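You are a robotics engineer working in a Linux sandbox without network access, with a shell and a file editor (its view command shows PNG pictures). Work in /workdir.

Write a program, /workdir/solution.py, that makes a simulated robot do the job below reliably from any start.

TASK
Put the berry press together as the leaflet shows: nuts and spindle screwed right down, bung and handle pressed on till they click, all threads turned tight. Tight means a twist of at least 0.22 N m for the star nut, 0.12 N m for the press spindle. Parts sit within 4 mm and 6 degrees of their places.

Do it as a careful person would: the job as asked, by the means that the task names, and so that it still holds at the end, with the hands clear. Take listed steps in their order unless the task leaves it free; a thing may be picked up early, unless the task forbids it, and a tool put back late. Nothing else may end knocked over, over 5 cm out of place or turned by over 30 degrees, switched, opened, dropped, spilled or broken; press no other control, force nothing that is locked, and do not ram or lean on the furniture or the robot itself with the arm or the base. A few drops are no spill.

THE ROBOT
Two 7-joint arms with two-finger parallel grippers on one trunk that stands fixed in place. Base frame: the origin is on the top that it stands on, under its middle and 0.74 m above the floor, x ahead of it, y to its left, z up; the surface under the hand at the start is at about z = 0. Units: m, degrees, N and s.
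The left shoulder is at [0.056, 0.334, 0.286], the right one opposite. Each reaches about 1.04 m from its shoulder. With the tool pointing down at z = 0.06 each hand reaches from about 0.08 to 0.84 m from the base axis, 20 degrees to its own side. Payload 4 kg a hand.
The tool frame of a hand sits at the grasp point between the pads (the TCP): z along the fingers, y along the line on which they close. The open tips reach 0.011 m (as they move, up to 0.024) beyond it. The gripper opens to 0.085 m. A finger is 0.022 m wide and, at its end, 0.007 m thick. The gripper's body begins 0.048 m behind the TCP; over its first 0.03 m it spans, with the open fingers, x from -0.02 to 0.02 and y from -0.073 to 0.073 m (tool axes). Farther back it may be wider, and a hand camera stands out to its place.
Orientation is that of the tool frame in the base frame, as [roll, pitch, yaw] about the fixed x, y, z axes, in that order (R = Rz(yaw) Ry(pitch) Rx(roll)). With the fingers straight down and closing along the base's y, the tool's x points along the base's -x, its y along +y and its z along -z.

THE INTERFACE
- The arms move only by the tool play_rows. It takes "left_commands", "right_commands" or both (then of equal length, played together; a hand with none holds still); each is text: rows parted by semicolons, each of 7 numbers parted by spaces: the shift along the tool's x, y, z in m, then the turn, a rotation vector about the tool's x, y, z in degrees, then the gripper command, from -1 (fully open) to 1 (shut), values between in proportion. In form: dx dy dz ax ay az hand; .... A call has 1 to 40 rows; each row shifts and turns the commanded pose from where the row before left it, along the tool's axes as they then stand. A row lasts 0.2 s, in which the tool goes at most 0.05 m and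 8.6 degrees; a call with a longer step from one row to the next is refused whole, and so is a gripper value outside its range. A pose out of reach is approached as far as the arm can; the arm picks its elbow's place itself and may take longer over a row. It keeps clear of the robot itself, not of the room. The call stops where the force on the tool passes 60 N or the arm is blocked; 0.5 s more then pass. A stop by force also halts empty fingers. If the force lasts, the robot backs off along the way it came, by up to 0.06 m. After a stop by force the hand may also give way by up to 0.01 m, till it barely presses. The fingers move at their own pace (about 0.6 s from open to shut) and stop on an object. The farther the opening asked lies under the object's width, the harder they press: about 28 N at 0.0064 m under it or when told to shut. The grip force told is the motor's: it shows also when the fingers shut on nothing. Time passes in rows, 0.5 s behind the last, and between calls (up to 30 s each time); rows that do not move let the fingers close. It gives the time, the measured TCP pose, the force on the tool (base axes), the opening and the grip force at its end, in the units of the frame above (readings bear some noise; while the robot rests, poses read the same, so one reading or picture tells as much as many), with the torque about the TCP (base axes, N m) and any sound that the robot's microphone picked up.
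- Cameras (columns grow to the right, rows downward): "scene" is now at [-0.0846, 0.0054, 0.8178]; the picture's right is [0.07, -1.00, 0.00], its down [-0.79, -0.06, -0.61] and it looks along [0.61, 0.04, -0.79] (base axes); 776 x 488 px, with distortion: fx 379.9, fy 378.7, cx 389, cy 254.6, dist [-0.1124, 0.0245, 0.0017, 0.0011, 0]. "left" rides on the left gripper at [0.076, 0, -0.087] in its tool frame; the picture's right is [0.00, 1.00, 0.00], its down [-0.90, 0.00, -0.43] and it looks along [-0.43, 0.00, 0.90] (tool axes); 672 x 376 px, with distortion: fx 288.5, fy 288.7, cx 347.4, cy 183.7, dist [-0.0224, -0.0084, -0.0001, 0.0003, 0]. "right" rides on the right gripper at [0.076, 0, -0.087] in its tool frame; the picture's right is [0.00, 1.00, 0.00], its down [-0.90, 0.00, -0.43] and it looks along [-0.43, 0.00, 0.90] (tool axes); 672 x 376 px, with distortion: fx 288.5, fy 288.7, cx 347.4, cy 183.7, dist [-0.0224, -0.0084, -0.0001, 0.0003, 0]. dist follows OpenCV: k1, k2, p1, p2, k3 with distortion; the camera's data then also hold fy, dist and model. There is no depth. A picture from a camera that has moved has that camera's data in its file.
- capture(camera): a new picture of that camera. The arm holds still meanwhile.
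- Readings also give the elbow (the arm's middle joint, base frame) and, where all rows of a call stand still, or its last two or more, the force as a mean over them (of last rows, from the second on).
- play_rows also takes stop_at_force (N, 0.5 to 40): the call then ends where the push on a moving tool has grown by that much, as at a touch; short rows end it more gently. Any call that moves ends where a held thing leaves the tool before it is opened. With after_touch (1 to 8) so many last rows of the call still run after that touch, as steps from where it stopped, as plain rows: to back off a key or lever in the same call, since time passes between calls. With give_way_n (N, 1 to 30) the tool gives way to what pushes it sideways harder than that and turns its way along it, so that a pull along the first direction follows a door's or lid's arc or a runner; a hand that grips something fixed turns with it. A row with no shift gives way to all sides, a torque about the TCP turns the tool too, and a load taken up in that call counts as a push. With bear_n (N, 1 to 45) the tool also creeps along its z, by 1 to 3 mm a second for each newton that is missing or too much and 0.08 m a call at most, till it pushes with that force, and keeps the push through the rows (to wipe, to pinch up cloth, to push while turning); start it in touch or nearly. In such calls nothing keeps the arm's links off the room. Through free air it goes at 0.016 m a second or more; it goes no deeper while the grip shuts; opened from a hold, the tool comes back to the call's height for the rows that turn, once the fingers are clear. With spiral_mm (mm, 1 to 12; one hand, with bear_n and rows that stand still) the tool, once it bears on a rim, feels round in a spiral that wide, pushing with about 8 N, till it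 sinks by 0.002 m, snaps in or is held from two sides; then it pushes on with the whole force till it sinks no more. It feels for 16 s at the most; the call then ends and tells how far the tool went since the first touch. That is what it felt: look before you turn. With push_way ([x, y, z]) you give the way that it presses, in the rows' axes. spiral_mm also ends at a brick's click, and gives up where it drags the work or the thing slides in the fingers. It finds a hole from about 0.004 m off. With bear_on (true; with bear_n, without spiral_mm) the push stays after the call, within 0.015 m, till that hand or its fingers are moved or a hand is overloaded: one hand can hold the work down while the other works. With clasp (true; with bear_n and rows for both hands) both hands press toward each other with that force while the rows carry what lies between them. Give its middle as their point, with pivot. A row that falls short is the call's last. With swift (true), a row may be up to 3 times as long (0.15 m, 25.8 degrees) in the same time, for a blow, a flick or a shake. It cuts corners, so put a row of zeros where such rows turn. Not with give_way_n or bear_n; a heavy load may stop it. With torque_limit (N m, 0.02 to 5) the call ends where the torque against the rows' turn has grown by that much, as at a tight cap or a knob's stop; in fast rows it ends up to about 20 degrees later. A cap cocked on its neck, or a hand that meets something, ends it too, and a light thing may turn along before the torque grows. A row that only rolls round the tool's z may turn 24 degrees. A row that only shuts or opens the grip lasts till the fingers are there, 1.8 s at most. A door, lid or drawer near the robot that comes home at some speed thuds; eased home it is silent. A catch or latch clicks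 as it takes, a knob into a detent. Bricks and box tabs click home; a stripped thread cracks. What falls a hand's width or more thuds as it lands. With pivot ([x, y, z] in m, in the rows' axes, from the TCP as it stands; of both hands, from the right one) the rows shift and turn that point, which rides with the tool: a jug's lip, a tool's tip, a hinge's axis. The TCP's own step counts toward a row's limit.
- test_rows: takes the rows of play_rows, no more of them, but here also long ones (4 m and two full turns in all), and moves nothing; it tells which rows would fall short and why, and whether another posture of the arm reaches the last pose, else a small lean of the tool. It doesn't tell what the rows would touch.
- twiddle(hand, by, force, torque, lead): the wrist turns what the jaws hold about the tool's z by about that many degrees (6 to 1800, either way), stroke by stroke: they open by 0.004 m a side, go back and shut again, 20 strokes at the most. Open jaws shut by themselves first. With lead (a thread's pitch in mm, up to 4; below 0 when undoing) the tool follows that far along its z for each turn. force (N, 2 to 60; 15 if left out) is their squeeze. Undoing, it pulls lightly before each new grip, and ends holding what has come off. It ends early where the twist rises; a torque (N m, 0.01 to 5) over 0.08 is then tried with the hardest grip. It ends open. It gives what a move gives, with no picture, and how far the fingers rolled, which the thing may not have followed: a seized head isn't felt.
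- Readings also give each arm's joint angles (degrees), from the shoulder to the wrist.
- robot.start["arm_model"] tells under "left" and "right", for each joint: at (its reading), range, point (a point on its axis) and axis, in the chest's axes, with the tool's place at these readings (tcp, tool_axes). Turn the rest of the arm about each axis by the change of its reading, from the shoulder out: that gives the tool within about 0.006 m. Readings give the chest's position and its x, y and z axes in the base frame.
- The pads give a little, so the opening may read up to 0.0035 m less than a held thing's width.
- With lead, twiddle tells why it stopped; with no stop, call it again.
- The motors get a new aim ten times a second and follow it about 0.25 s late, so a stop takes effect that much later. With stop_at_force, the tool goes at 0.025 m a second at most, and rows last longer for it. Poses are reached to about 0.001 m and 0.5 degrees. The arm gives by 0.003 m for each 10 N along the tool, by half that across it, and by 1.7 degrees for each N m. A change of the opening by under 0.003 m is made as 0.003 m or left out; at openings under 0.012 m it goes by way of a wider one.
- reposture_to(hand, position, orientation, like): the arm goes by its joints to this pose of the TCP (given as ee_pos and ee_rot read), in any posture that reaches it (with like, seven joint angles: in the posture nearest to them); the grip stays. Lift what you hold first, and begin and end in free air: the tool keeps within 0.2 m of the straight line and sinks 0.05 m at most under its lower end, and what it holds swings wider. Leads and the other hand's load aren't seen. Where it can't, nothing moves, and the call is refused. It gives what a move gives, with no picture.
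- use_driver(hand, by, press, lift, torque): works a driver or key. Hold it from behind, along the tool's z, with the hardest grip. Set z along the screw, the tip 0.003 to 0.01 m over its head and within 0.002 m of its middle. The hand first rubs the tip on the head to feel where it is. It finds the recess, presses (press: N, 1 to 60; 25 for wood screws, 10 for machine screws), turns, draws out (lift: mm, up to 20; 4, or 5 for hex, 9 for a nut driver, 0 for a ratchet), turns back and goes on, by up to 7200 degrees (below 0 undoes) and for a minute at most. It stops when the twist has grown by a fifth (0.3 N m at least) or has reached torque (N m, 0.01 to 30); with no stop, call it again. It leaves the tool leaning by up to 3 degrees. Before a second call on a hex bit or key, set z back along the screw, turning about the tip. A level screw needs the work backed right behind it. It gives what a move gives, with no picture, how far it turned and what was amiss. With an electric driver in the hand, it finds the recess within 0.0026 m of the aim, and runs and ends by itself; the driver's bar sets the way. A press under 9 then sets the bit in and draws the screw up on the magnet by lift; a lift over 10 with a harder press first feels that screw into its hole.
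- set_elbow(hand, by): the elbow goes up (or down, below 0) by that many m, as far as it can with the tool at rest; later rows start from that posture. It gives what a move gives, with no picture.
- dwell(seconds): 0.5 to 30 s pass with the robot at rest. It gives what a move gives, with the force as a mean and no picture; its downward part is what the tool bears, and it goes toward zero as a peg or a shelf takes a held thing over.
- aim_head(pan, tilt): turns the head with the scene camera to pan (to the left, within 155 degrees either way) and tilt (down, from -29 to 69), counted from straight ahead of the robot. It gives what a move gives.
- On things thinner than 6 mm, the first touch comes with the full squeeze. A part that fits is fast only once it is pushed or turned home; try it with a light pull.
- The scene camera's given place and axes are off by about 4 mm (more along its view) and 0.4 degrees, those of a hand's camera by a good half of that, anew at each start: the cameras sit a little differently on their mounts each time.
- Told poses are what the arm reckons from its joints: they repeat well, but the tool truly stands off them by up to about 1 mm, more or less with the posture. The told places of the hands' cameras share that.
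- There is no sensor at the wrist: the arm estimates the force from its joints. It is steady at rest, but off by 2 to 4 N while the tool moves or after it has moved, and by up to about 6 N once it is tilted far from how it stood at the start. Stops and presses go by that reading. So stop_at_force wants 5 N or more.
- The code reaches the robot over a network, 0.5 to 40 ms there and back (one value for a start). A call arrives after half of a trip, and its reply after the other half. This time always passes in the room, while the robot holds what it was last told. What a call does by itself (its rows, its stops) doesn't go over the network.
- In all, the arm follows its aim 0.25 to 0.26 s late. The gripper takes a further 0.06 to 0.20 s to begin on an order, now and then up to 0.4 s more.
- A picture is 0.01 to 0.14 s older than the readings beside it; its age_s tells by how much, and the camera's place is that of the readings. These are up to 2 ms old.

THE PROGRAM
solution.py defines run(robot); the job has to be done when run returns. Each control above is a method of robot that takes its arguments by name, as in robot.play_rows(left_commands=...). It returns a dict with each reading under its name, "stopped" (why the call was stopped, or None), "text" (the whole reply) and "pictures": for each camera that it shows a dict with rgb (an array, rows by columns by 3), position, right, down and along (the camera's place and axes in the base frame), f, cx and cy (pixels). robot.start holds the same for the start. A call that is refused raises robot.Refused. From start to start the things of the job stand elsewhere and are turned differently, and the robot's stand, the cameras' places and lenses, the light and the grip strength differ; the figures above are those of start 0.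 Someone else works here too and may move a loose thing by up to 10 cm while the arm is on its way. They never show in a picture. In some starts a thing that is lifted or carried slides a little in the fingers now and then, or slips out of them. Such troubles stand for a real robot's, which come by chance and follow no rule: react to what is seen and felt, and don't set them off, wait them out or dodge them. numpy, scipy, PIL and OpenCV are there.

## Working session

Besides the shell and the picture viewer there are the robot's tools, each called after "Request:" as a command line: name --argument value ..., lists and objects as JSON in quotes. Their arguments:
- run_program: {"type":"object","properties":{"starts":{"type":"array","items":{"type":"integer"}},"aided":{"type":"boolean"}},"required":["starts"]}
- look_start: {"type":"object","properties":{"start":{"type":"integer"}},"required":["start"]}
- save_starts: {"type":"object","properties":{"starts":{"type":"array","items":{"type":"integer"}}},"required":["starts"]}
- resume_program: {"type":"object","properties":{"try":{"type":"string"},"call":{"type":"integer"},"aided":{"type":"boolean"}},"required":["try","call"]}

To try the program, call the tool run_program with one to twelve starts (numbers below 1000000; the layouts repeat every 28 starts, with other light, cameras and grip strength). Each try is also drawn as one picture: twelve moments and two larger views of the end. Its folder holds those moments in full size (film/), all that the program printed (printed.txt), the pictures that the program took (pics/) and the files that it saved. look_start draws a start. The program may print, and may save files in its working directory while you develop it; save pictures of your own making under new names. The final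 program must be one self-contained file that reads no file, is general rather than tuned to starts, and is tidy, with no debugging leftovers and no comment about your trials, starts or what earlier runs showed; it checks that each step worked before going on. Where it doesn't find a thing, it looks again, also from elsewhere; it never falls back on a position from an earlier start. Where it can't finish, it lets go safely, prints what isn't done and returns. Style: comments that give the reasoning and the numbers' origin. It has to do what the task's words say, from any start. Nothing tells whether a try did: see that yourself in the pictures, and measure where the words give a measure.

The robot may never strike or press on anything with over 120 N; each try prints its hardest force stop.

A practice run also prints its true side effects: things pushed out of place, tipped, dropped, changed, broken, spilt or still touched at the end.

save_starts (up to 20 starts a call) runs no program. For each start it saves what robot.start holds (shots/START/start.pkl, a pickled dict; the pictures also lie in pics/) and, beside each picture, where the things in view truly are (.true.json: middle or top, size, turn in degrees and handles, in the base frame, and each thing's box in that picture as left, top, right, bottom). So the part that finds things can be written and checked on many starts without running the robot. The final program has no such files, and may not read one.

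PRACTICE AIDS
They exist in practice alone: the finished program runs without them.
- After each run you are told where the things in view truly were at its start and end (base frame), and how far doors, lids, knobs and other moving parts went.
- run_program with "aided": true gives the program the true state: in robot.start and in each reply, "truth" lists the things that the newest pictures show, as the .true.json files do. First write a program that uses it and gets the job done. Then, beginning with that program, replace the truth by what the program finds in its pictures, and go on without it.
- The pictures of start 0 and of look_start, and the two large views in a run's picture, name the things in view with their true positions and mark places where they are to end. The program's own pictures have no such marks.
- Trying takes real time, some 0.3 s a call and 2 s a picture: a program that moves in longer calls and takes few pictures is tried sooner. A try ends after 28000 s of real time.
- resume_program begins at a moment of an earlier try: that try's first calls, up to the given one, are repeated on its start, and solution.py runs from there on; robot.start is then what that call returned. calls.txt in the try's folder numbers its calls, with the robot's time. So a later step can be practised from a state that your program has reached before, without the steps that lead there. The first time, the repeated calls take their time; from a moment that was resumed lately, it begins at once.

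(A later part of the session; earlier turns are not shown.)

```bash
cd /workdir && cat src/s5_hand.py
```

```text
# ---------------------------------------------------------------------------------------------------
# The room as far as it is known, and a hand that moves in it.

class Trouble(Exception):
    """A step has failed, but may be tried again."""


class Slid(Trouble):
    """A part sits otherwise in the fingers than was planned for."""


class Missing(Exception):
    """There is no use in trying again."""


class Thing:
    def __init__(self, name, kind, T=None):
        self.name, self.kind, self.shape = name, kind, kind.shape
        self.T = T  # its pose while it is known to lie somewhere

    def distance(self, points, far):
        return self.shape.distance(apply(inverse(self.T), points), far)

    def middle(self):
        return apply(self.T, self.shape.middle)[0]


class Part(Thing):
    """A thing that is to be fitted to the press, over the point `place` (mm) of its base.

    The heights (mm) are those of its underside, found by touch: `seat` when it is home, `touch` where a light push
    takes it, `entry` where it would stand if it missed its hole or rod. `lean` is how far from upright the hand may
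    be. A screw has a `lead` (mm a turn) and is tightened to `twist` (N m); a push fit `snaps`.
    """

    def __init__(self, name, kind, press, place, seat, touch, entry, lean=30, lead=0, twist=0, snaps=False):
        super().__init__(name, kind)
        self.press, self.seat = press, pose(p=np.array([*place, seat]) * MM)
        self.touch, self.entry = (touch - seat) * MM, (entry - seat) * MM
        self.lean, self.lead, self.twist, self.snaps = lean, lead, twist, snaps
        self.last = None  # where it was last known to be
        self.clicked = False  # a push fit does so only once
        self.tried = []  # the hands and their orientations with which it has been grasped

    def home(self):
        """Where its middle is to be."""
        return apply(self.press.T @ self.seat, self.shape.middle)[0]

    def above(self):
        """How far over its seat it clears the whole press."""
        return self.press.shape.high[2] + 0.02 - self.seat[2, 3]

    def offset(self, T):
        """How far a pose is from the seat: sideways, upward, and in degrees of tilt."""
        poses = inverse(self.press.T @ self.seat) @ T @ self.kind.symmetries
        nearest = poses[poses[:, 2, 2].argmax()]
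        return norm(nearest[:2, 3]), nearest[2, 3], angle(nearest[:3, 2], Z)


class Room:
    """The known things. Off the work area other furniture may stand, so the arms stay high there."""

    FAR = 0.03  # clearances are not told apart beyond this
    HIGH = 0.52  # taller than kitchen utensils on a neighbouring table
    LEVEL = -0.001  # the table's height as the cameras see it

    def __init__(self):
        self.ground, self.things, self.hands = [Thing("table", TABLE, pose(p=Z * self.LEVEL))], [], []
        self.press = Thing("base", BASE)  # its shape grows as parts are fitted
        self.unknown = 0.27  # the height up to which things may stand that aren't found yet: the leaflet's at first
        self.top = self.area = Solid(-1e3, 1e3, outline=box(-300, 950, -680, 680))

    def placed(self, but=()):
        return [thing for thing in self.ground + self.things if thing.T is not None and thing not in but]

    def in_sight(self, *but):
        """What may hide a thing from a camera, as (shape, pose)."""
        return [(thing.shape, thing.T) for thing in self.placed([*but, *self.ground])]

    def gap(self, points, far, things):
        """Distance of points from the nearest of the things, up to `far`."""
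        result = np.full(points.shape[:-1], far)
        low, high = bounds(points) if points.size else (0, 0)
        for thing in things:
            if norm(thing.middle() - thing.middle().clip(low, high)) < thing.shape.size / 2 + far:
                result = np.minimum(result, thing.distance(points, far))
        return result

    def bears(self, thing, T):
        """Whether a thing could lie at T: on something, and not in anything."""
        points = apply(T, thing.shape.points)
        if thing.kind is BOARD:
            return all(other.distance(points, 0.01).min() > -0.006 for other in self.placed([thing, self.ground[0]])
                       if other.kind is BOARD)
        gaps = self.gap(points, 0.01, self.placed([thing]))
        return abs(gaps.min()) < 0.0045 and (gaps[points[:, 2] > points[:, 2].min() + 0.005] < 0.0005).mean() < 0.2

    def mark_area(self):
        """Between the things there surely is table. The work area takes in the shoulders too, and 0.17 m for a hand."""
        def hull(points):
            outline = cv2.convexHull(points[..., :2].reshape(-1, 2).astype(np.float32))
            return Solid(-1e3, 1e3, outline=cv2.approxPolyDP(outline, 0.005, True)[:, 0] / MM)

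        self.top = hull(np.concatenate([apply(thing.T, thing.shape.points) for thing in self.placed(self.ground[:1])]))
        points = [self.top.corners] + [hand.arm.shoulder + np.r_[0.18 * ring(8), [0.4 * X]] for hand in self.hands]
        self.area = hull(np.concatenate(points)[:, None] + 0.17 * ring(8))

    def risk(self, points):
        """How bad it is if a part slips out there: the higher, the farther it bounces, off the table or into the press."""
        height = points[..., 2].clip(0)
        edge = np.clip(1 + self.top.distance(points) / (0.05 + 0.5 * height), 0, 2.5) ** 2
        return 2 * height + edge + 0.6 * (norm((points - self.press.T[:3, 3])[..., :2]) < 0.11)

    def distance(self, points, far, but=()):
        outside = np.maximum(-self.area.distance(points), points[..., 2] - self.HIGH)
        return np.min([outside, points[..., 2] - self.unknown, self.gap(points, far, self.placed(but))], 0)


def rows_along(path):
    """The rows of shifts and turns that lead from each of the poses to the next."""
    steps = inverse(path[:-1]) @ path[1:]
    return np.c_[steps[:, :3, 3], Rotation.from_matrix(steps[:, :3, :3]).as_rotvec(degrees=True)]


class Hand:
    def __init__(self, robot, room, side):
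        self.robot, self.room, self.side, self.arm = robot, room, side, Arm(robot.start, side)
        self.mount = MOUNT  # refined in the survey
        self.load = self.grip = self.hold = None  # the part in the fingers, how it was taken, its pose in the tool frame
        self.other = None  # the other hand
        self.unsure = False  # whether a failure has cast doubt on the hold
        self.snapped = False  # whether a snap has been heard since this was last cleared
        self.opening = OPEN  # as commanded
        self.read(robot.start)
        self.aim = self.T  # the commanded pose, from which rows count
        room.hands.append(self)

    def read(self, reply):
        turned = Rotation.from_euler("xyz", reply[self.side + "_ee_rot"], degrees=True).as_matrix()
        self.T, self.q = pose(turned, reply[self.side + "_ee_pos"]), np.array(reply[self.side + "_joint angles"])
        self.gap = reply[self.side + "_finger_gap"]

    def call(self, control, **arguments):
        try:
            reply = getattr(self.robot, control)(**arguments)
        except self.robot.Refused as refusal:
            raise Trouble(f"the {self.side} arm refuses: {refusal}") from None
        for hand in self.room.hands:
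            hand.read(reply)
        self.snapped |= any(line.startswith("heard") and ("snap" in line or "click" in line)
                            for line in reply["text"].splitlines())
        return reply

    # Clearance

    def supposed(self, T, q, gap, other=None):
        """This hand as it would be, empty, at another pose and posture, and beside `other`."""
        hand = copy.copy(self)
        hand.T, hand.q, hand.gap, hand.load, hand.other = T, q, gap, None, other
        return hand

    def distance(self, points, far):
        """Distance of points from this hand, its arm and what it holds."""
        local = apply(inverse(self.T), points)
        found = [shape.distance(local, far) for shape in hand_at(self.gap)]
        if self.load:
            found.append(self.load.shape.distance(apply(inverse(self.hold), local), far))
        spine = self.arm.spine(self.q[None])[0]
        squares = (points ** 2).sum(-1)[..., None] - 2 * points @ spine.T + (spine ** 2).sum(1)
        return np.min(found + [np.sqrt(squares.min(-1).clip(0)) - Arm.RADIUS], 0)

    def clearance(self, T, q, gap, carried=None, but=(), alone=False):
        """The room left at tool poses T with postures q. `carried` are points held in the tool frame.

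        The gripper's body and the arm are known less well than the fingers and get 4 and 10 mm more.
        """
        fingers, body = hand_at(gap)
        near = fingers.points if carried is None else np.r_[fingers.points, carried]
        result = np.full(len(T), Room.FAR)
        for points, spare in ((apply(T, near), 0), (apply(T, body.points), 0.004),
                              (self.arm.spine(q), Arm.RADIUS + 0.01)):
            found = self.room.distance(points, Room.FAR + spare, but)
            if not alone:
                found = np.minimum(found, self.other.distance(points, Room.FAR + spare + 0.01) - 0.01)
            result = np.minimum(result, found.min(1) - spare)
        return result

    def carried(self):
        return apply(self.hold, self.load.shape.points) if self.load else None

    def along(self, q, T):
        """The postures at poses T, passed in turn from posture q; None if a joint runs out on the way."""
        postures = self.arm.follow(q, T)
        smooth = np.abs(np.diff(np.r_[q[None], postures], axis=0)).max() < 70
        return postures if smooth and np.isfinite(self.arm.strain(postures)).all() else None

    def ranked(self, T, extra):
        """Those of the poses that the arm can take, the easiest first: (cost with `extra`, index, posture)."""
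        if not len(T):
            return []
        q, cost = self.arm.postures(T)
        way = np.abs(q - self.q)
        cost = cost + 0.2 * way.max(-1) + 0.05 * way.sum(-1) + np.reshape(extra, (-1, 1))
        best = cost.argmin(1)
        cost = cost.min(1)
        return [(cost[i], i, q[i, best[i]]) for i in np.argsort(cost) if np.isfinite(cost[i])]

    # Moves

    def play(self, rows, **options):
        """Plays rows of shifts and turns with the present grip, and stops at the first call that is cut short."""
        grip = 1 - 2 * self.opening / OPEN
        for first in range(0, len(rows), 40):
            text = "; ".join(" ".join(f"{v:.5f}" for v in (*row, grip)) for row in rows[first:first + 40])
            reply = self.call("play_rows", **{self.side + "_commands": text}, **options)
            if reply["stopped"] or "bear_n" in options:
                self.aim = self.T
                break
        self.check_load()
        return reply

    def check_load(self):
        if self.load and self.gap < 0.002:  # the thinnest thing held, the plate's rim, is 6 mm
            self.load.last, self.load = (self.T @ self.hold)[:3, 3], None
            raise Trouble("it has left the fingers")

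    def glide(self, goal, step=0.03, **options):
        """Goes to a pose in a straight line."""
        change = inverse(self.aim) @ goal
        degrees = math.degrees(Rotation.from_matrix(change[:3, :3]).magnitude())
        count = max(1, math.ceil(norm(change[:3, 3]) / step), math.ceil(degrees / 6))
        path, self.aim = between(self.aim, goal, np.linspace(0, 1, count + 1)), goal
        return self.play(rows_along(path), **options)

    def set_gap(self, gap):
        self.opening = min(gap, OPEN)
        self.play(np.zeros((1, 6)))

    def close_on(self, part, grip):
        """Shuts the fingers, and takes the part as held if they stop at its width; a nut's goes by 5 mm with its turn."""
        self.set_gap(0)
        if abs(self.gap - grip.width) > (0.006 if part.kind is NUT else 0.004):
            raise Trouble(f"the fingers have closed to {self.gap / MM:.0f} mm, not {grip.width / MM:.0f}")
        self.load, self.grip, self.hold, self.unsure, part.T = part, grip, inverse(grip.T), False, None

    def let_go(self, width):
        self.load = None
        self.set_gap(width + SPARE)

    def twiddle(self, degrees, twist, lead):
        reply = self.call("twiddle", hand=self.side, by=float(degrees), force=15, torque=twist, lead=lead)
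        self.aim, self.opening = self.T, self.gap
        return reply

    def free(self, a, b):
        """Whether the joints' straight way between two postures is free: by 20 mm, or less near an end that has less."""
        q = np.linspace(a, b, max(5, math.ceil(np.abs(b - a).max() / 4)))
        T = self.arm.forward(q)[1]
        p, room = T[:, :3, 3], self.clearance(T, q, self.gap, self.carried())
        wanted = np.minimum(room[0] + 0.1 * norm(p - p[0]), room[-1] + 0.1 * norm(p - p[-1])) - 0.003
        return (room > np.minimum(wanted, 0.02)).all()

    def stops(self, goal, q):
        """Postures in free air to go by: over and behind either end, at home, anywhere high up, and with a load
        also low beside the straight way."""
        found, wrist = [], (self.q[6] + q[6]) / 2
        for T, posture in (self.T, self.q), (goal, q):
            ways = np.array([Z, -T[:3, 2], unit((self.arm.shoulder - T[:3, 3]) * (1, 1, 0))])
            moves = np.array([(7, 0, 0), (17, 0, 0), (0, 8, 0), (10, 10, 0), (12, 0, 10), (25, 0, 15)]) / 100 @ ways
            found.append(self.arm.follow(posture, shifted(T, moves)))
        for posture in np.linspace(self.q, q, 5)[1:-1] if self.load else ():
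            T = self.arm.forward(posture[None])[1][0]
            inward = (self.room.top.corners.mean(0) - T[:3, 3]) * (1, 1, 0)
            moves = [share * inward + (z - T[2, 3]) * Z for share in (0, 0.35, 0.7) for z in (0.1, 0.18, 0.28)]
            found.append(self.arm.follow(posture, shifted(T, moves)))
        places = np.mgrid[0.3:0.71:0.2, -0.4:0.41:0.2, 0.25:0.46:0.2].reshape(3, -1).T
        high = np.r_[self.arm.postures(pose(DOWN, places))[0][:, 1], [self.home(wrist)[1]]]
        high[:, 6] = wrist
        found = np.concatenate(found + [high])
        found = found[np.isfinite(self.arm.strain(found))]
        return found[self.clearance(self.arm.forward(found)[1], found, self.gap, self.carried()) > 0.01]

    def route(self, goal, q):
        """The best chain of postures with free ways between them, from the present one to q; or None."""
        if not self.load and self.free(self.q, q):
            return np.array([self.q, q])
        nodes, checked = np.r_[[self.q], self.stops(goal, q), [q]], set()
        lengths = np.abs(nodes[:, None] - nodes).max(-1) + 15  # a stop takes as long as 15 degrees do
        if self.load:  # the time counts the more, the worse a slip would be
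            ways = np.linspace(nodes[:, None], nodes[None], 11)[1::2]
            places = self.arm.forward(ways.reshape(-1, 7))[1][:, :3, 3].reshape(*ways.shape[:3], 3)
            lengths *= 0.3 + self.room.risk(places).mean(0)
        while len(checked) < 300:  # only the legs of what would be the best chain are checked
            _, before = dijkstra(lengths, indices=0, return_predecessors=True)
            chain = [len(nodes) - 1]
            while chain[0] > 0:
                chain.insert(0, before[chain[0]])
            if chain[0] < 0:
                break
            leg = next((leg for leg in zip(chain, chain[1:]) if leg not in checked), None)
            if leg is None:
                return nodes[chain]
            checked.add(leg)
            if not self.free(*nodes[list(leg)]):
                lengths[leg] = np.inf
        return None

    def reposture(self, T, q, halvings=2):
        """One move by the joints. What the arm refuses as a whole, it takes in halves."""
        angles = Rotation.from_matrix(T[:3, :3]).as_euler("xyz", degrees=True)
        try:
            reply = self.call("reposture_to", hand=self.side, position=T[:3, 3].tolist(), orientation=angles.tolist(),
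                              like=q.tolist())
        except Trouble:
            if not halvings:
                raise
            halfway = (self.q + q) / 2
            self.reposture(self.arm.forward(halfway[None])[1][0], halfway, halvings - 1)
            return self.reposture(T, q, halvings - 1)
        self.aim = self.T if reply["stopped"] else T
        self.check_load()
        if reply["stopped"]:
            raise Trouble(f"the {self.side} arm was stopped: {reply['stopped']}")

    def travel(self, goal, q):
        """Goes to a pose round whatever is in the way, in pieces so short that the arm keeps to the checked path."""
        chain = self.route(goal, q)
        if chain is None:
            raise Trouble(f"the {self.side} arm finds no free way")
        postures = np.concatenate([np.linspace(a, b, math.ceil(np.abs(b - a)[:6].max() / 50 + 1e-6) + 1)[1:]
                                   for a, b in zip(chain, chain[1:])])
        for T, posture in zip([*self.arm.forward(postures)[1][:-1], goal], postures):
            self.reposture(T, posture)

    def home(self, wrist):
        """A high pose on the arm's own side, out of the other's way, with the last joint at `wrist`."""
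        q = np.array([[-22, 8, 0, 50, 0, 97, wrist]])
        return self.arm.forward(q)[1][0], q[0]

    def park(self):
        T, q = self.home(np.clip(self.q[6], -100, 100))
        if norm(T[:3, 3] - self.T[:3, 3]) > 0.02:
            self.travel(T, q)

    def get_room(self):
        """Has the other hand park; if this one is in its way, this one goes first."""
        try:
            self.other.park()
        except Trouble:
            self.park()
            self.other.park()

    def shapes(self):
        return [(shape, self.T) for shape in hand_at(self.gap)]

    # Pictures

    def picture(self):
        self.call("dwell", seconds=0.5)  # the arm still creeps for a moment after a move
        self.check_load()
        self.aim = self.T  # moves that count from the pose of the picture share its error, which so drops out
        return View(self.robot.capture(camera=self.side)["pictures"][self.side], self)

    def look(self, target, distance, earlier=(), axis=-Z):
        """A picture of a point from about that far, or None. It is taken from a side that the earlier pictures
        lack, and if possible 25 degrees off the direction `axis`."""
        heading, slant, scale = np.array(list(itertools.product(range(0, 360, 20), range(15, 91, 15), (1, 1.3, 1.7)))).T
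        # The point is put 8 degrees over the picture's middle, clear of the fingers.
        sight = np.einsum("nij,j->ni", turn(Z, heading) @ turn(Y, -slant), -Z)
        R, eyes = turn(Z, heading) @ turn(Y, 25.5 - 8 - slant) @ DOWN, target - sight * (distance * scale)[:, None]
        T = pose(R, eyes - R @ MOUNT[:3, 3])
        rays = np.linspace(target - sight * 0.05, eyes, 20, axis=1)
        hidden = np.minimum(self.room.gap(rays, 0.01, self.room.placed()), self.other.distance(rays, 0.01)).min(1) < 0.005
        cost = 150 * (scale - 1) + (angle(sight, axis) - 25) ** 2 / 15 + 100 * hidden
        cost += 2 * np.maximum(0, slant - 60)  # the table is a plainer background than the room
        for view in earlier:
            cost = cost + 4 * np.maximum(0, 40 - angle(sight, target - view.T[:3, 3]))
        roomy = (option for option in self.ranked(T, cost)
                 if self.clearance(T[option[1]][None], option[2][None], self.gap)[0] > 0.02)
        for _, i, q in itertools.islice(roomy, 4):
            with contextlib.suppress(Trouble):
                self.travel(T[i], q)
                return self.picture()
        return None
```

```bash
cd /workdir && cat src/s6_find.py && cat src/s2_parts.py && cat tmp/lg.sh
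```

```text
# ---------------------------------------------------------------------------------------------------
# Finding things.

DOUBTFUL, FOUND, SURE = 0.4, 0.6, 0.8  # levels of support


def spots_for(room, thing, centre, radius, spacing=None):
    """Free places round a point where the thing could lie, at the height of what it would lie on."""
    spacing = spacing or thing.kind.grain
    offsets = np.mgrid[-radius:radius:spacing, -radius:radius:spacing, 0:1].reshape(3, -1).T
    spots = offsets[norm(offsets) < radius] + (centre[0], centre[1], Room.LEVEL)
    spots = spots[room.area.distance(spots) < 0]
    others = room.placed([thing])
    # A part may lie on a board, the base's plate or the tub's floor; the big things stand on the table.
    for height in (0.009, 0.017, 0.022) if thing.shape.size < 0.25 else ():
        probes = spots * (1, 1, 0) + Z * (Room.LEVEL + height - 0.002)
        spots[room.gap(probes, 0.001, others) < 0, 2] = Room.LEVEL + height
    for other in others:  # only a holder has room for a part in its bore
        spots = spots[other.distance(spots + Z * 0.003, 0.01) > (0.008 if other.kind.holds else 0)]
    return spots


def painted_spots(kind, views, spots):
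    """Those of the spots near which some of the thing's paint shows in most of the pictures."""
    if not kind.colour:
        return spots
    paint, seen = 0, 1e-3
    for view in views:
        width = int(0.6 * kind.shape.size * view.K[0, 0] / norm(view.T[:3, 3] - spots.mean(0))) | 1
        uv = view.project(spots + Z * min(kind.shape.high[2] / 2, 0.015))
        free = sample(view.free, uv)
        paint, seen = paint + (sample(cv2.blur(view.paint(kind.colour), (width, width)), uv) > 0.12) * free, seen + free
    return spots[paint / seen > 0.6]


def fit_lying(room, thing, T, views, tilt):
    """(support, pose) of a thing that lies near T, and within about `tilt` degrees of how it does there."""
    others, grain = room.in_sight(thing), thing.kind.grain
    reach = max(round(grain * view.K[0, 0] / norm(view.T[:3, 3] - T[:3, 3])) for view in views)
    spread = spread_of((2 * grain / MM, 2 * grain / MM, 0.4 + tilt / 2), (tilt, tilt, 15))
    T = refine(thing.shape, T, views, spread, others, (reach + 2, reach + 1, 3, 2))
    return support(thing, T, views, others) * room.bears(thing, T), T


def search(room, thing, views, centre, radius):
    """(support, pose) of the best place for a thing within `radius` of a point."""
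    kind = thing.kind
    spots = painted_spots(kind, views, spots_for(room, thing, centre, radius))
    rough = candidates(kind, views, spots, kind.attitudes, 6)
    fits = [(0.0, None)] + [fit_lying(room, thing, T, views, 0.1) for T in rough]
    for T in rough[:2] if kind.holds else []:
        # A part may lean. That has to fit clearly better to be believed, all the more if nothing is there to lean on.
        leans = np.concatenate([turn(axis, (0, 7, 14, 21)) for axis in ring(12)]) @ T[:3, :3]
        near = np.mgrid[-3:4, -3:4, 0:2].reshape(3, -1).T * (kind.grain, kind.grain, BOARD.shape.high[2])
        near += apply(T, kind.shape.middle)[0] * (1, 1, 0) + Room.LEVEL * Z
        for leaning in candidates(kind, views, near, kind.lying(leans), 2):
            score, leaning = fit_lying(room, thing, leaning, views, 5)
            props = sum(other.distance(apply(leaning, kind.shape.points), 0.01).min() < 0.004 for other in room.placed([thing]))
            fits.append((score - (0.12 if props > 1 else 0.3), leaning))
    return max(fits, key=lambda fit: fit[0])


def fit_seated(room, part, views):
    """(support, pose) of a part on its way into its seat, or home."""
    seat, others = part.press.T @ part.seat, room.in_sight(part)
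    spots = seat[:3, 3] + np.outer(np.arange(0, part.entry + 0.004, 0.002), Z)
    spins = pose(seat[:3, :3] @ (ROUND if len(part.kind.spins) < len(ROUND) else EYE[None]))
    fits = []
    for handicap, T in zip((0, 0.1, 0.1), candidates(part.kind, views, spots[:1], spins, 1) + candidates(part.kind, views, spots, spins, 2)):
        T = refine(part.shape, T, views, spread_of((0.7, 0.7, 1.5), (1, 1, 5)), others, (4, 3, 2, 2))
        fits.append((support(part, T, views, others) - handicap, T))
    return max(fits, key=lambda fit: fit[0])


def track_held(hand, view):
    """The held part's pose in the tool frame, refined by the hand's own picture; None if it seems to have slid.

    One picture tells little of the distance along its line of sight, so that is left as it is.
    """
    part, T, contact = hand.load, hand.T @ hand.hold, (hand.hold @ hand.grip.contact)[:3, 3]
    frame = hand.T @ pose(swing(Z, (contact - MOUNT[:3, 3]) * (1, 0, 1)), contact)
    fitted = refine(part.shape, T, [view], spread_of((1.5, 0.4, 0.15), (0.7, 2, 0.7)), reaches=(7, 4, 3, 2), frame=frame)
    moved = inverse(frame) @ fitted @ inverse(T) @ frame
    steady = support(part, fitted, [view]) > DOUBTFUL and norm(moved[:3, 3]) < 0.0015 and angle(moved[:3, 2], Z) < 4
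    return inverse(hand.T) @ fitted if steady else None


def fit_held(hand, views):
    """(support, pose in the tool frame) of a part that may have slid and turned between the pads.

    Small parts are easily mistaken for turned ones, so the farther a pose is from the known one, the better it has to fit.
    """
    part, T, fingers = hand.load, hand.T @ hand.hold, hand.shapes() + hand.other.shapes()
    frame = T @ hand.grip.contact
    slides = np.mgrid[-14:15:2, 0:1, -14:15:2].reshape(3, -1).T * MM @ frame[:3, :3].T
    turns = frame @ pose(turn(Y, range(-40, 41, 4))) @ inverse(frame) @ T
    fits = []
    for handicap, freedom, start in zip((0, 0.06, 0.15, 0.15, 0.15), (0.4, 3, 3, 3, 3),
                                        [T, T] + candidates(part.kind, views, slides, turns, 3)):
        # The pads fix the part along the line on which they close, and hold its axis in their plane.
        spread = spread_of((1.5, 0.4, 1.5), (0.7 * freedom, freedom, 0.3))
        fitted = refine(part.shape, start, views, spread, fingers, (7, 4, 3, 2), start @ hand.grip.contact)
        fits.append((support(part, fitted, views, fingers) - handicap, fitted))
    score, T = max(fits, key=lambda fit: fit[0])
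    return score, inverse(hand.T) @ T


# ---------------------------------------------------------------------------------------------------
# The things. Each is drawn as it sits in the finished press, with its origin in the middle of its
# underside. The sizes are measured from close pictures.

ACROSS = np.c_[Y, Z, X]  # axes of a solid that is drawn in the y-z plane and runs along x
ROUND = turn(Z, np.arange(0, 360, 10))
HALF_TURN = turn(Z, (0, 180))


class Kind:
    """What is known of a sort of thing beforehand.

    spins: the turns about its z that leave it unchanged; reversible: it may also be turned end over end.
    rests: the tilts about its x at which it can lie. grain: the spacing, in mm, of the places tried in a search.
    clear: the support (see there) that it gets in good pictures; mirroring and rounded edges lower it.
    holds: where it can be pinched (see Hold). feels: its solids as the fingers feel them, if unlike its looks.
    """

    def __init__(self, solids, spins=EYE[None], reversible=False, rests=(0,), grain=3, step=2, colour=None,
                 clear=0.5, holds=(), feels=None, dark=False):
        self.shape, self.spins, self.rests, self.grain = Shape(solids, step, dark), spins, rests, grain * MM
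        self.colour, self.clear, self.holds = colour, clear, holds
        if feels:
            self.shape.points = Shape(feels, step).points
        self.symmetries = pose(spins)
        if reversible:
            self.symmetries = np.r_[self.symmetries, self.symmetries @ pose(turn(X, 180), Z * self.shape.high[2])]
        painted = np.concatenate([s.surface(self.shape.size / 25) for s in solids if s.colour == colour])
        self.painted = painted[np.linspace(0, len(painted) - 1, 41).astype(int)].clip(min=(-1, -1, 0))

    def lying(self, R):
        """The poses with rotations R that have the middle over the origin and the lowest point at z = 0."""
        shift = -(R @ self.shape.middle)
        shift[..., 2] = -(R[..., 2, :] @ self.shape.points.clip(min=(-1, -1, 0)).T).min(-1)
        return pose(R, shift)

    def attitudes(self):
        """Every rest at every heading, so close that the ends move by two grains; those that look alike once."""
        headings = turn(Z, np.linspace(0, 360, 4 * math.ceil(np.pi * self.shape.size / self.grain / 8), endpoint=False))
        kept = np.zeros((0, 3, 3))
        for R in (headings @ turn(X, self.rests)[:, None]).reshape(-1, 3, 3):
            if len(self.spins) == len(ROUND):
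                alike = angle((R @ self.symmetries[:, :3, 2:3])[:, None, :, 0], kept[:, :, 2]) < 1
            else:
                alike = np.einsum("sij,kij->sk", R @ self.symmetries[:, :3, :3], kept) > 2.9997
            if not alike.any():
                kept = np.r_[kept, R[None]]
        return self.lying(kept)


# A line from a to b (mm) that the pads can pinch, the way they close, the width there, and a cost if it is shaky.
Hold = collections.namedtuple("Hold", "a b way width cost", defaults=[0])


def upright(z0, z1, width, y=0, cost=0):
    """A hold along the z axis, or beside it."""
    return Hold((0, y, z0), (0, y, z1), Y, width, cost)


ROD = 0.085  # the rods stand this far to either side of the tub's middle
OUTLET = np.array([0, -0.077, 0])
TABLE = Kind([Solid(-500, 0, outline=box(-2000, 2000, -2000, 2000))], step=500)
# A board is drawn on into the table, so that a thing sunk in it is plainly inside.
BOARD = Kind([Solid(-20, 9, outline=box(-150, 150, -145, 145), rims=(1,), sides=False, colour="green")], HALF_TURN,
             grain=12, step=10, colour="green")
BASE = Kind([Solid(0, 17, outline=[(107, 71), (-107, 71), (-107, -50), (-30, -94), (30, -94), (107, -50)], colour="red"),
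             Solid(18, 42, 65.2, bore=61.4), Solid(18, 22, 62, rims=(), sides=False),
             Solid(18, 41.6, 13, bore=5.9, at=OUTLET / MM),
             Solid(88, 110, 5, at=(0, 0, 26), axes=turn(X, 90), rims=(1,)),  # the spout
             *(Solid(18, 177, 4.8, at=(side * ROD / MM, 0, 0)) for side in (1, -1))], grain=8, step=4, colour="red")
LEAFLET = Kind([Solid(-210, 210, outline=[(-93, 5), (-89, 3), (61, 263), (57, 265)], axes=ACROSS, colour="grey"),
                Solid(0, 4, outline=box(-210, 210, -96, 96), rims=(1,), colour="grey"),
                Solid(-130, 130, outline=[(-85, 5), (60, 5), (46, 225), (44, 225)], axes=ACROSS, rims=(), sides=False)],
               grain=14, step=12, colour="grey")
TALL_HOLDER = Kind([Solid(0, 30, 15, bore=6.5, colour="wood")], ROUND, colour="wood", clear=0.6)
LOW_HOLDER = Kind([Solid(0, 13, 13, bore=6.5, colour="wood")], ROUND, colour="wood", clear=0.6)
PEG = Kind([Solid(0, 32, 5)], ROUND)  # a sleeve stands on one

BUNG = Kind([Solid(0, 14, 5.2, 6, colour="yellow"), Solid(14, 17, 9.2, colour="yellow"), Solid(17, 36, 7.9, colour="yellow")],
            ROUND, rests=(94, 0, 180), grain=2.5, step=1.5, colour="yellow", clear=0.32,
            holds=[upright(18, 36, 16), upright(0, 13, 12, cost=20), Hold((-5, 0, 18), (5, 0, 18), Z, 36)])
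PLATE = Kind([Solid(0, 6, 58.3, colour="grey"), Solid(6, 10, 42, 39.6, colour="grey"), Solid(10, 30, 11, colour="grey")],
             ROUND, rests=(0, 153), grain=5, step=3, colour="grey", clear=0.7,
             holds=[upright(11, 30, 22), Hold((44, 0, 3), (58, 0, 3), Z, 6)])
BASKET = Kind([Solid(0, 85, 50.8, bore=43.2, colour="wood"), Solid(10, 22, 52, bore=50), Solid(63, 75, 52, bore=50)],
              ROUND, reversible=True, rests=(0, 90), grain=4, step=3, colour="wood", clear=0.43,
              holds=[upright(56, 85, 10.4, y=47)])
RAM = Kind([Solid(0, 10, 41.5, colour="wood"), Solid(10, 91, 12, colour="wood")], ROUND, rests=(0, 110), grain=4, step=3,
           colour="wood", clear=0.65, holds=[upright(30, 91, 24)])
SLEEVE = Kind([Solid(0, 132, 9.5, bore=5.4)], ROUND, reversible=True, rests=(90, 0), clear=0.55, holds=[upright(50, 132, 19)])
YOKE = Kind([Solid(0, 15.5, outline=box(-102, 102, -15, 15), colour="red"), Solid(16, 22, 13, bore=6.1),
             *(Solid(0, 15.6, 5.5, at=(side * ROD / MM, 0, 0), sides=False) for side in (1, -1))],  # the holes' rims
            HALF_TURN, rests=(0, 90, 180), grain=5, step=3, colour="red", clear=0.68,
            holds=[Hold((-45, 0, 8), (45, 0, 8), Y, 30), Hold((20, 0, 8), (60, 0, 8), Z, 16)])
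# The jaws stop at 32 mm on a nut's six lobes and at 37 mm between them, as they would on a plain hexagon.
STAR = ring(36)[:, :2] * (17.25 - 1.25 * np.cos(np.radians(60 * np.arange(36))))[:, None]
NUT = Kind([Solid(0, 8, 10, bore=4.3, colour="grey"), Solid(8, 22, outline=STAR, bore=4.1, colour="grey")],
           turn(Z, np.arange(0, 360, 60)), rests=(0, 52, 90, 180), step=1.5, colour="grey", clear=0.47, dark=True,
           feels=[Solid(0, 8, 10), Solid(8, 22, outline=18.4 * ring(6)[:, :2])],
           holds=[upright(8, 22, 32), Hold((-8, 0, 11), (8, 0, 11), Z, 22), Hold((0, 0, 8), (0, 0, 22), X, 37, 25)])
SPINDLE = Kind([Solid(0, 60, 5.5, colour="grey"), Solid(60, 76, 14.4, colour="grey"), Solid(76, 92, 4.6, colour="grey")],
               ROUND, rests=(82, 0), step=1.5, colour="grey", clear=0.32, holds=[upright(60, 76, 29), upright(8, 58, 12)])
HANDLE = Kind([Solid(0, 14, 11.7, bore=5.2, rims=(0,), colour="grey"), Solid(14, 24, 11.7, rims=(1,), colour="grey"),
               *(Solid(a, b, r, at=(0, 0, 14), axes=ACROSS, rims=rims, colour="grey")
                 for a, b, r, rims in ((-38, 38, 4.8, ()), (-52, -38, 7.7, (0, 1)), (38, 52, 7.7, (0, 1))))],
              HALF_TURN, rests=(0, 180, 90, 45, 135), grain=4, step=1.5, colour="grey", clear=0.43, dark=True,
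              holds=[*(Hold((0, 0, 8), (0, 0, 24), way, 24) for way in turn(Z, (0, -25, 25)) @ Y),
                     Hold((0, 0, 0), (0, 0, 8), X, 24),
                     *(Hold((38, 0, 14), (52, 0, 14), way, 16) for way in turn(X, range(0, 180, 10)) @ Y)])
#!/bin/bash
# usage: lg.sh run  -> only the notable lines of the logs
for d in /workdir/runs/$1*; do echo "== $(basename $d) $(tail -1 $d/log.txt | cut -c1-22)"; grep -E "TROUBLE|SLID|HELD2|REFUSED|locate|Error|error|spiral|put_down|left the|thud|crack" $d/log.txt | cut -c1-${2:-150} | head -${3:-14}; done
```

```bash
cd /workdir && cat src/s7_plans.py
```

```text
# ---------------------------------------------------------------------------------------------------
# Planning. Costs are loose penalties on one scale: about 1 for each 4 degrees that the arm has to turn.

HOVER = 0.07  # from this far back the hand's camera has the grasp point in the middle of its picture
SWEEP = np.array([HOVER, 0.045, 0.02, 0])
STROKE = np.arange(0, 121, 8)  # a screw's first turn, enough to catch its thread


def backed(T, by):
    """Tool poses drawn back along the fingers."""
    return T @ pose(p=np.multiply.outer(by, -Z))


def crowding(clearance):
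    return 5 * np.maximum(0, 15 - clearance / MM)


def added_strain(hand, postures):
    strain = hand.arm.strain(postures)
    return strain.max() - strain[0]


class Grip:
    """A way to hold a part. T is the tool's pose in the part's frame. `contact` is a frame in the middle of the
    line that the pads touch, with its x along that line and its y along their closing."""

    def __init__(self, T, contact, width, cost):
        self.T, self.contact, self.width, self.cost = T, contact, width, cost
        self.tips = np.array(list(itertools.product((-0.011, 0.011), np.linspace(-1, 1, 4) * (width / 2 + 0.012), [tip(width)])))

    def fits(self, kind):
        """Whether the hand clears the rest of the part, coming in open and once it has closed."""
        for gap, T, least in ((self.width + 0.003, self.T, 0.0012), (self.width + SPARE, backed(self.T, SWEEP[1:]), 0.0025)):
            points = apply(inverse(T), kind.shape.points)
            fingers, body = hand_at(gap)
            if fingers.distance(points, 0.005).min() < least or body.distance(points, 0.005).min() < 0.004:
                return False
        return True


@functools.lru_cache(None)
def grips_of(kind, stretch=25):
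    """The grips on each of the kind's holds: from every 15 degrees, at each depth, on each `stretch` (mm) of it."""
    grips = []
    for a, b, way, width, shaky in kind.holds:
        line, along, width = np.linspace(a, b, round(math.dist(a, b)) + 1) * MM, unit(np.subtract(b, a)), width * MM
        # A place on the line is put on the pad, so far from its end and so far beside its middle.
        places, depths, sides = np.array([(place, *spot) for place in range(0, len(line), 2 + len(line) // 40)
                                          for spot in ((3.5, 0), (6, 0), (9, 0), (13, 0), (3.5, 7), (3.5, -7))]).T
        for closing, pitch in itertools.product((way, -way) if any(a[:2]) else (way,), range(0, 360, 15)):
            R = turn(closing, pitch) @ np.c_[np.cross(along, closing), closing, -along]
            T = pose(R, line[places.astype(int)] - np.c_[sides * MM, 0 * sides, tip(width) - depths * MM] @ R.T)
            on_pad = (apply(inverse(T), line) - Z * tip(width)) / MM
            touched = (np.abs(on_pad[..., 0]) <= 11) & (np.abs(on_pad[..., 2] + 18.7) <= 18.7)
            length = touched.sum(1)
            middles, centred = touched @ line / length[:, None], (on_pad * touched[..., None]).sum(1) / length[:, None]
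            # A good grip has a long contact, well inside the pad and near the part's middle.
            cost = (200 / length - 100 / centred[:, 2] - 0.6 * centred[:, 2] + 2 * np.abs(centred[:, 0])
                    + 0.3 * norm(middles - kind.shape.middle) / MM + shaky)
            kept = {}
            for i in np.argsort(cost):
                key = places[i] // stretch, depths[i], sides[i]
                if length[i] >= 6 and key not in kept and all(norm(T[i, :3, 3] - g.T[:3, 3]) > 1.5 * MM for g in kept.values()):
                    grip = Grip(T[i], pose(np.c_[along, closing, np.cross(along, closing)], middles[i]), width, cost[i])
                    if grip.fits(kind):
                        kept[key] = grip
            grips += kept.values()
    return grips


def seating(hand, part, grip, hold, least=0.003):
    """The best way for a hand to fit a part that it holds so, with `least` to spare round the hand:
    (cost, the part's pose in the press, a posture over it), or None."""
    if not part.lean and norm(grip.contact[:2, 3]) > 0.005:  # a push or twist has to go through the part's axis
        return None
    press, seats, width = part.press, part.seat @ part.kind.symmetries, grip.width
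    leans = angle((seats @ inverse(hold))[:, :3, 2], -Z)
    seats, leans = seats[leans < part.lean + 7], leans[leans < part.lean + 7]
    rises = np.outer(np.r_[np.linspace(max(part.above(), HOVER), 0.012, 4), 0], Z)
    found = []
    for cost, i, q in hand.ranked(shifted(press.T @ seats @ inverse(hold), rises[0]), 1.5 * leans):
        if len(found) > 7 or found and cost + 5 > min(f[0] for f in found):
            break
        path = shifted(press.T @ seats[i], rises)
        path = np.r_[path, path[-1] @ pose(turn(Z, -STROKE[5::5] * bool(part.lead)))] @ inverse(hold)
        postures = hand.along(q, path)
        if postures is not None:
            room = np.minimum(*(hand.clearance(path[:5], postures[:5], gap, None, [part], alone=True)
                                for gap in (width, width + SPARE)))
            if room.min() > least:
                found.append((cost + 2 * crowding(room).mean() + added_strain(hand, postures), seats[i], q))
    return min(found, key=lambda f: f[0], default=None)


@functools.lru_cache(None)
def seating_cost(hand, part, grip):
    """The cost of seating with a grip, or None. It is remembered for as long as one attempt lasts."""
    plan = seating(hand, part, grip, inverse(grip.T))
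    return plan and plan[0]


def leeway(first, first_width, second, second_width):
    """The least distance between two hands while one comes in open, and while the other then leaves open."""
    least = []
    for A, a, B, b in ((first, first_width, second, second_width), (second, second_width, first, first_width)):
        points = apply(inverse(A) @ backed(B, SWEEP[1:]), np.concatenate([s.points for s in hand_at(b + SPARE)]))
        least += [shape.distance(points, 0.015).min() for shape in hand_at(a)]
    return min(least)


def takings(taker, part, held, width, least):
    """Up to 12 of the other hand's grips that suit the seat and leave room for a hand at `held`:
    (cost, the symmetry that the grip is turned by, grip)."""
    costs = {grip: seating_cost(taker, part, grip) for grip in grips_of(part.kind)}
    symmetries, found = part.kind.symmetries[::3 if len(part.kind.spins) > 6 else 1], []
    for cost, grip in sorted(((cost + grip.cost, grip) for grip, cost in costs.items() if cost), key=lambda f: f[0]):
        for symmetry in symmetries:
            if len(found) < 12 and angle(held[:3, 2], (symmetry @ grip.T)[:3, 2]) > 55:  # else the wrists collide
                room = leeway(held, width, symmetry @ grip.T, grip.width)
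                found += [(cost + crowding(room), symmetry, grip)] if room > least else []
    return found


def handover(giver, part, grip, hold, least=0.003):
    """The best way to pass a part to the other hand: (cost, the giver's pose and posture, the symmetry, the taker's
    grip and its posture as it hovers), or None."""
    taker, width, random = giver.other, grip.width, np.random.default_rng(0)
    options = takings(taker, part, inverse(hold), width, least)
    if not options:
        return None
    # They meet in front of the chest, and where a fallen part is the least likely to be lost.
    meetings = pose(Rotation.random(6000, random).as_matrix(), random.uniform((0.25, -0.3, 0.1), (0.7, 0.35, 0.34), (6000, 3)))
    meetings = meetings[meetings[:, 2, 2] < 0.2]
    meetings = meetings[giver.room.distance(meetings[:, :3, 3], 0.1, [part]) > 0.06]
    costs, chosen, postures = map(np.array, zip(*giver.ranked(meetings, 100 * giver.room.risk(meetings[:, :3, 3]))))
    meetings, pairs = meetings[chosen], []
    for cost, symmetry, grip in options:
        T = meetings @ hold @ symmetry @ grip.T
        usable = np.flatnonzero(T[:, 2, 2] < 0.2)
        for total, i, q in taker.ranked(backed(T[usable], HOVER), costs[usable] + cost)[:40]:
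            pairs.append((total, meetings[usable[i]], postures[usable[i]], symmetry, grip, q))
    for pair in sorted(pairs, key=lambda p: p[0]):
        _, meeting, posture, symmetry, grip, q = pair
        leaving, coming = backed(meeting, SWEEP[::-1]), backed(meeting @ hold @ symmetry @ grip.T, SWEEP)
        left, came = giver.along(posture, leaving), taker.along(q, coming)
        if left is None or came is None:
            continue
        giving, taking = giver.supposed(meeting, posture, width), taker.supposed(coming[-1], came[-1], grip.width)
        room = min(giver.clearance(leaving, left, width, apply(hold, part.shape.points), [part], alone=True).min(),
                   taker.clearance(coming, came, grip.width + SPARE, None, [part], alone=True).min(),
                   giving.distance(taker.arm.spine(came), 0.1).min() - Arm.RADIUS,
                   taking.distance(giver.arm.spine(left), 0.1).min() - Arm.RADIUS)
        # The taker has to get there from its home, and the giver back to its own.
        if room > 0.02 and all(hand.supposed(*hand.home(at[6]), OPEN, other).free(hand.home(at[6])[1], at)
                               for hand, at, other in ((taker, q, giving), (giver, left[-1], taking))):
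            return pair
    return None


def resting(hand, part, grip, hold):
    """The best free place to set a part down, so that it can be taken anew from straight above:
    (cost, its pose there, the posture over it), or None."""
    room, kind, radius = hand.room, part.kind, part.shape.size / 2
    spots = spots_for(room, part, part.press.T[:3, 3], 0.5, 0.025)
    rims = spots[:, None] + radius * ring(12)
    level = np.abs(room.gap(rims, 0.01, room.ground)).max(1) < 0.002  # not over a board's edge
    free = room.gap(spots + Z * 0.015, 1.0, room.placed([part, *room.ground])) - radius
    usable = level & (room.top.distance(rims).max(1) < 0) & (free > 0.01)
    if not usable.any():
        return None
    spots, free = spots[usable], free[usable]
    ease = np.min([h.arm.postures(pose(DOWN, spots + Z * 0.1))[1].min(1) for h in room.hands], 0)
    costs = 2 * ease + crowding(free / 3) + 100 * room.risk(spots + Z * 0.2) + 150 * norm(spots - hand.T[:3, 3])
    costs += 30 * (spots[:, 2] < 0.004)  # on the bare table, wood and mirroring steel hardly show
    # The first rests are the steadiest. As a last resort the hand points straight down and the part finds its own.
    rests = [kind.lying(turn(X, tilt)) @ kind.symmetries for tilt in kind.rests]
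    rests = [rest[(rest @ inverse(hold))[:, 2, 2].argmin()] for rest in rests]
    loose = kind.lying(DOWN @ hold[:3, :3])
    rests.append(shifted(loose, Z * max(0, tip(grip.width) + 0.003 - (loose @ inverse(hold))[2, 3])))
    for rank, rest in enumerate(rests):
        poses = shifted(pose(turn(Z, range(0, 360, 20)))[:, None] @ rest, spots).reshape(-1, 4, 4)
        for cost, i, q in hand.ranked(shifted(poses, Z * HOVER) @ inverse(hold), np.tile(costs, 18))[:60]:
            T = poses[i] @ inverse(hold)
            path = np.r_[shifted(T, np.outer(SWEEP, Z)), backed(T, SWEEP[::-1])]
            postures = hand.along(q, path)
            if postures is not None and approach(hand, part, path, postures, grip.width) < 70:
                return cost + 100 * rank, poses[i], q
    return None


def approach(hand, part, path, postures, width):
    """The cost of the other things' nearness to a hand on its way to a part; infinite if it would touch any."""
    # The ground's height is known better than anything else, and a light touch on it does no harm.
    low = hand.clearance(path, postures, width + SPARE, None, [part], alone=True).min()
    if low < 0.0008:
        return np.inf
    room = hand.clearance(path, postures, width + SPARE, None, [part, *hand.room.ground], alone=True).min()
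    return crowding(room) + 30 * max(0, 2.5 - low / MM) if room > 0.003 else np.inf


def picking(hands, part, grips, sequels):
    """The best way to take a part up: (hand, symmetry, grip, posture as it hovers), or None.

    `sequels` lists what may follow (seating, handover, resting), each with a cost for the time and risk that it adds.
    """
    symmetries = part.kind.symmetries
    T = (part.T @ symmetries)[:, None] @ np.stack([g.T for g in grips])
    leans, room = angle(T[..., :3, 2], -Z), hands[0].room
    usable = (leans < 92) & (room.gap(apply(T, np.stack([g.tips for g in grips])), 0.01, room.placed([part])).min(-1) > 0.0008)
    which, T, options = np.argwhere(usable), T[usable], []
    costs = leans[usable] ** 2 / 50 + np.array([g.cost for g in grips])[which[:, 1]]
    for hand in hands:
        # What has been tried before is less likely to work than something new.
        again = sum(40.0 * (np.einsum("nij,ij->n", T[:, :3, :3], R) > 2.8) for tried, R in part.tried if tried is hand)
        options += [(*option, hand) for option in hand.ranked(backed(T, HOVER), costs + again)]
    options.sort(key=lambda option: option[0])
    least, best = np.inf, None
    for penalty, sequel in sequels:
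        onward = {}
        for cost, i, q, hand in options:
            grip = grips[which[i, 1]]
            if penalty + cost + 30 > least or sum(map(bool, onward.values())) > (8 if sequel is seating else 2):
                break
            if sequel is seating and (hand, grip) not in onward:
                onward[hand, grip] = seating(hand, part, grip, inverse(grip.T))
            if onward.get((hand, grip), True) is None:
                continue
            path = np.r_[backed(T[i], SWEEP), shifted(T[i], np.outer((0.03, 0.06), Z))]
            postures = hand.along(q, path)
            cost += np.inf if postures is None else (
                approach(hand, part, path, postures, grip.width) + added_strain(hand, postures))
            if penalty + cost + 30 < least:
                if (hand, grip) not in onward:
                    onward[hand, grip] = sequel(hand, part, grip, inverse(grip.T))
                if onward[hand, grip] and penalty + cost + onward[hand, grip][0] < least:
                    least, best = penalty + cost + onward[hand, grip][0], (hand, symmetries[which[i, 0]], grip, q)
    return best
```

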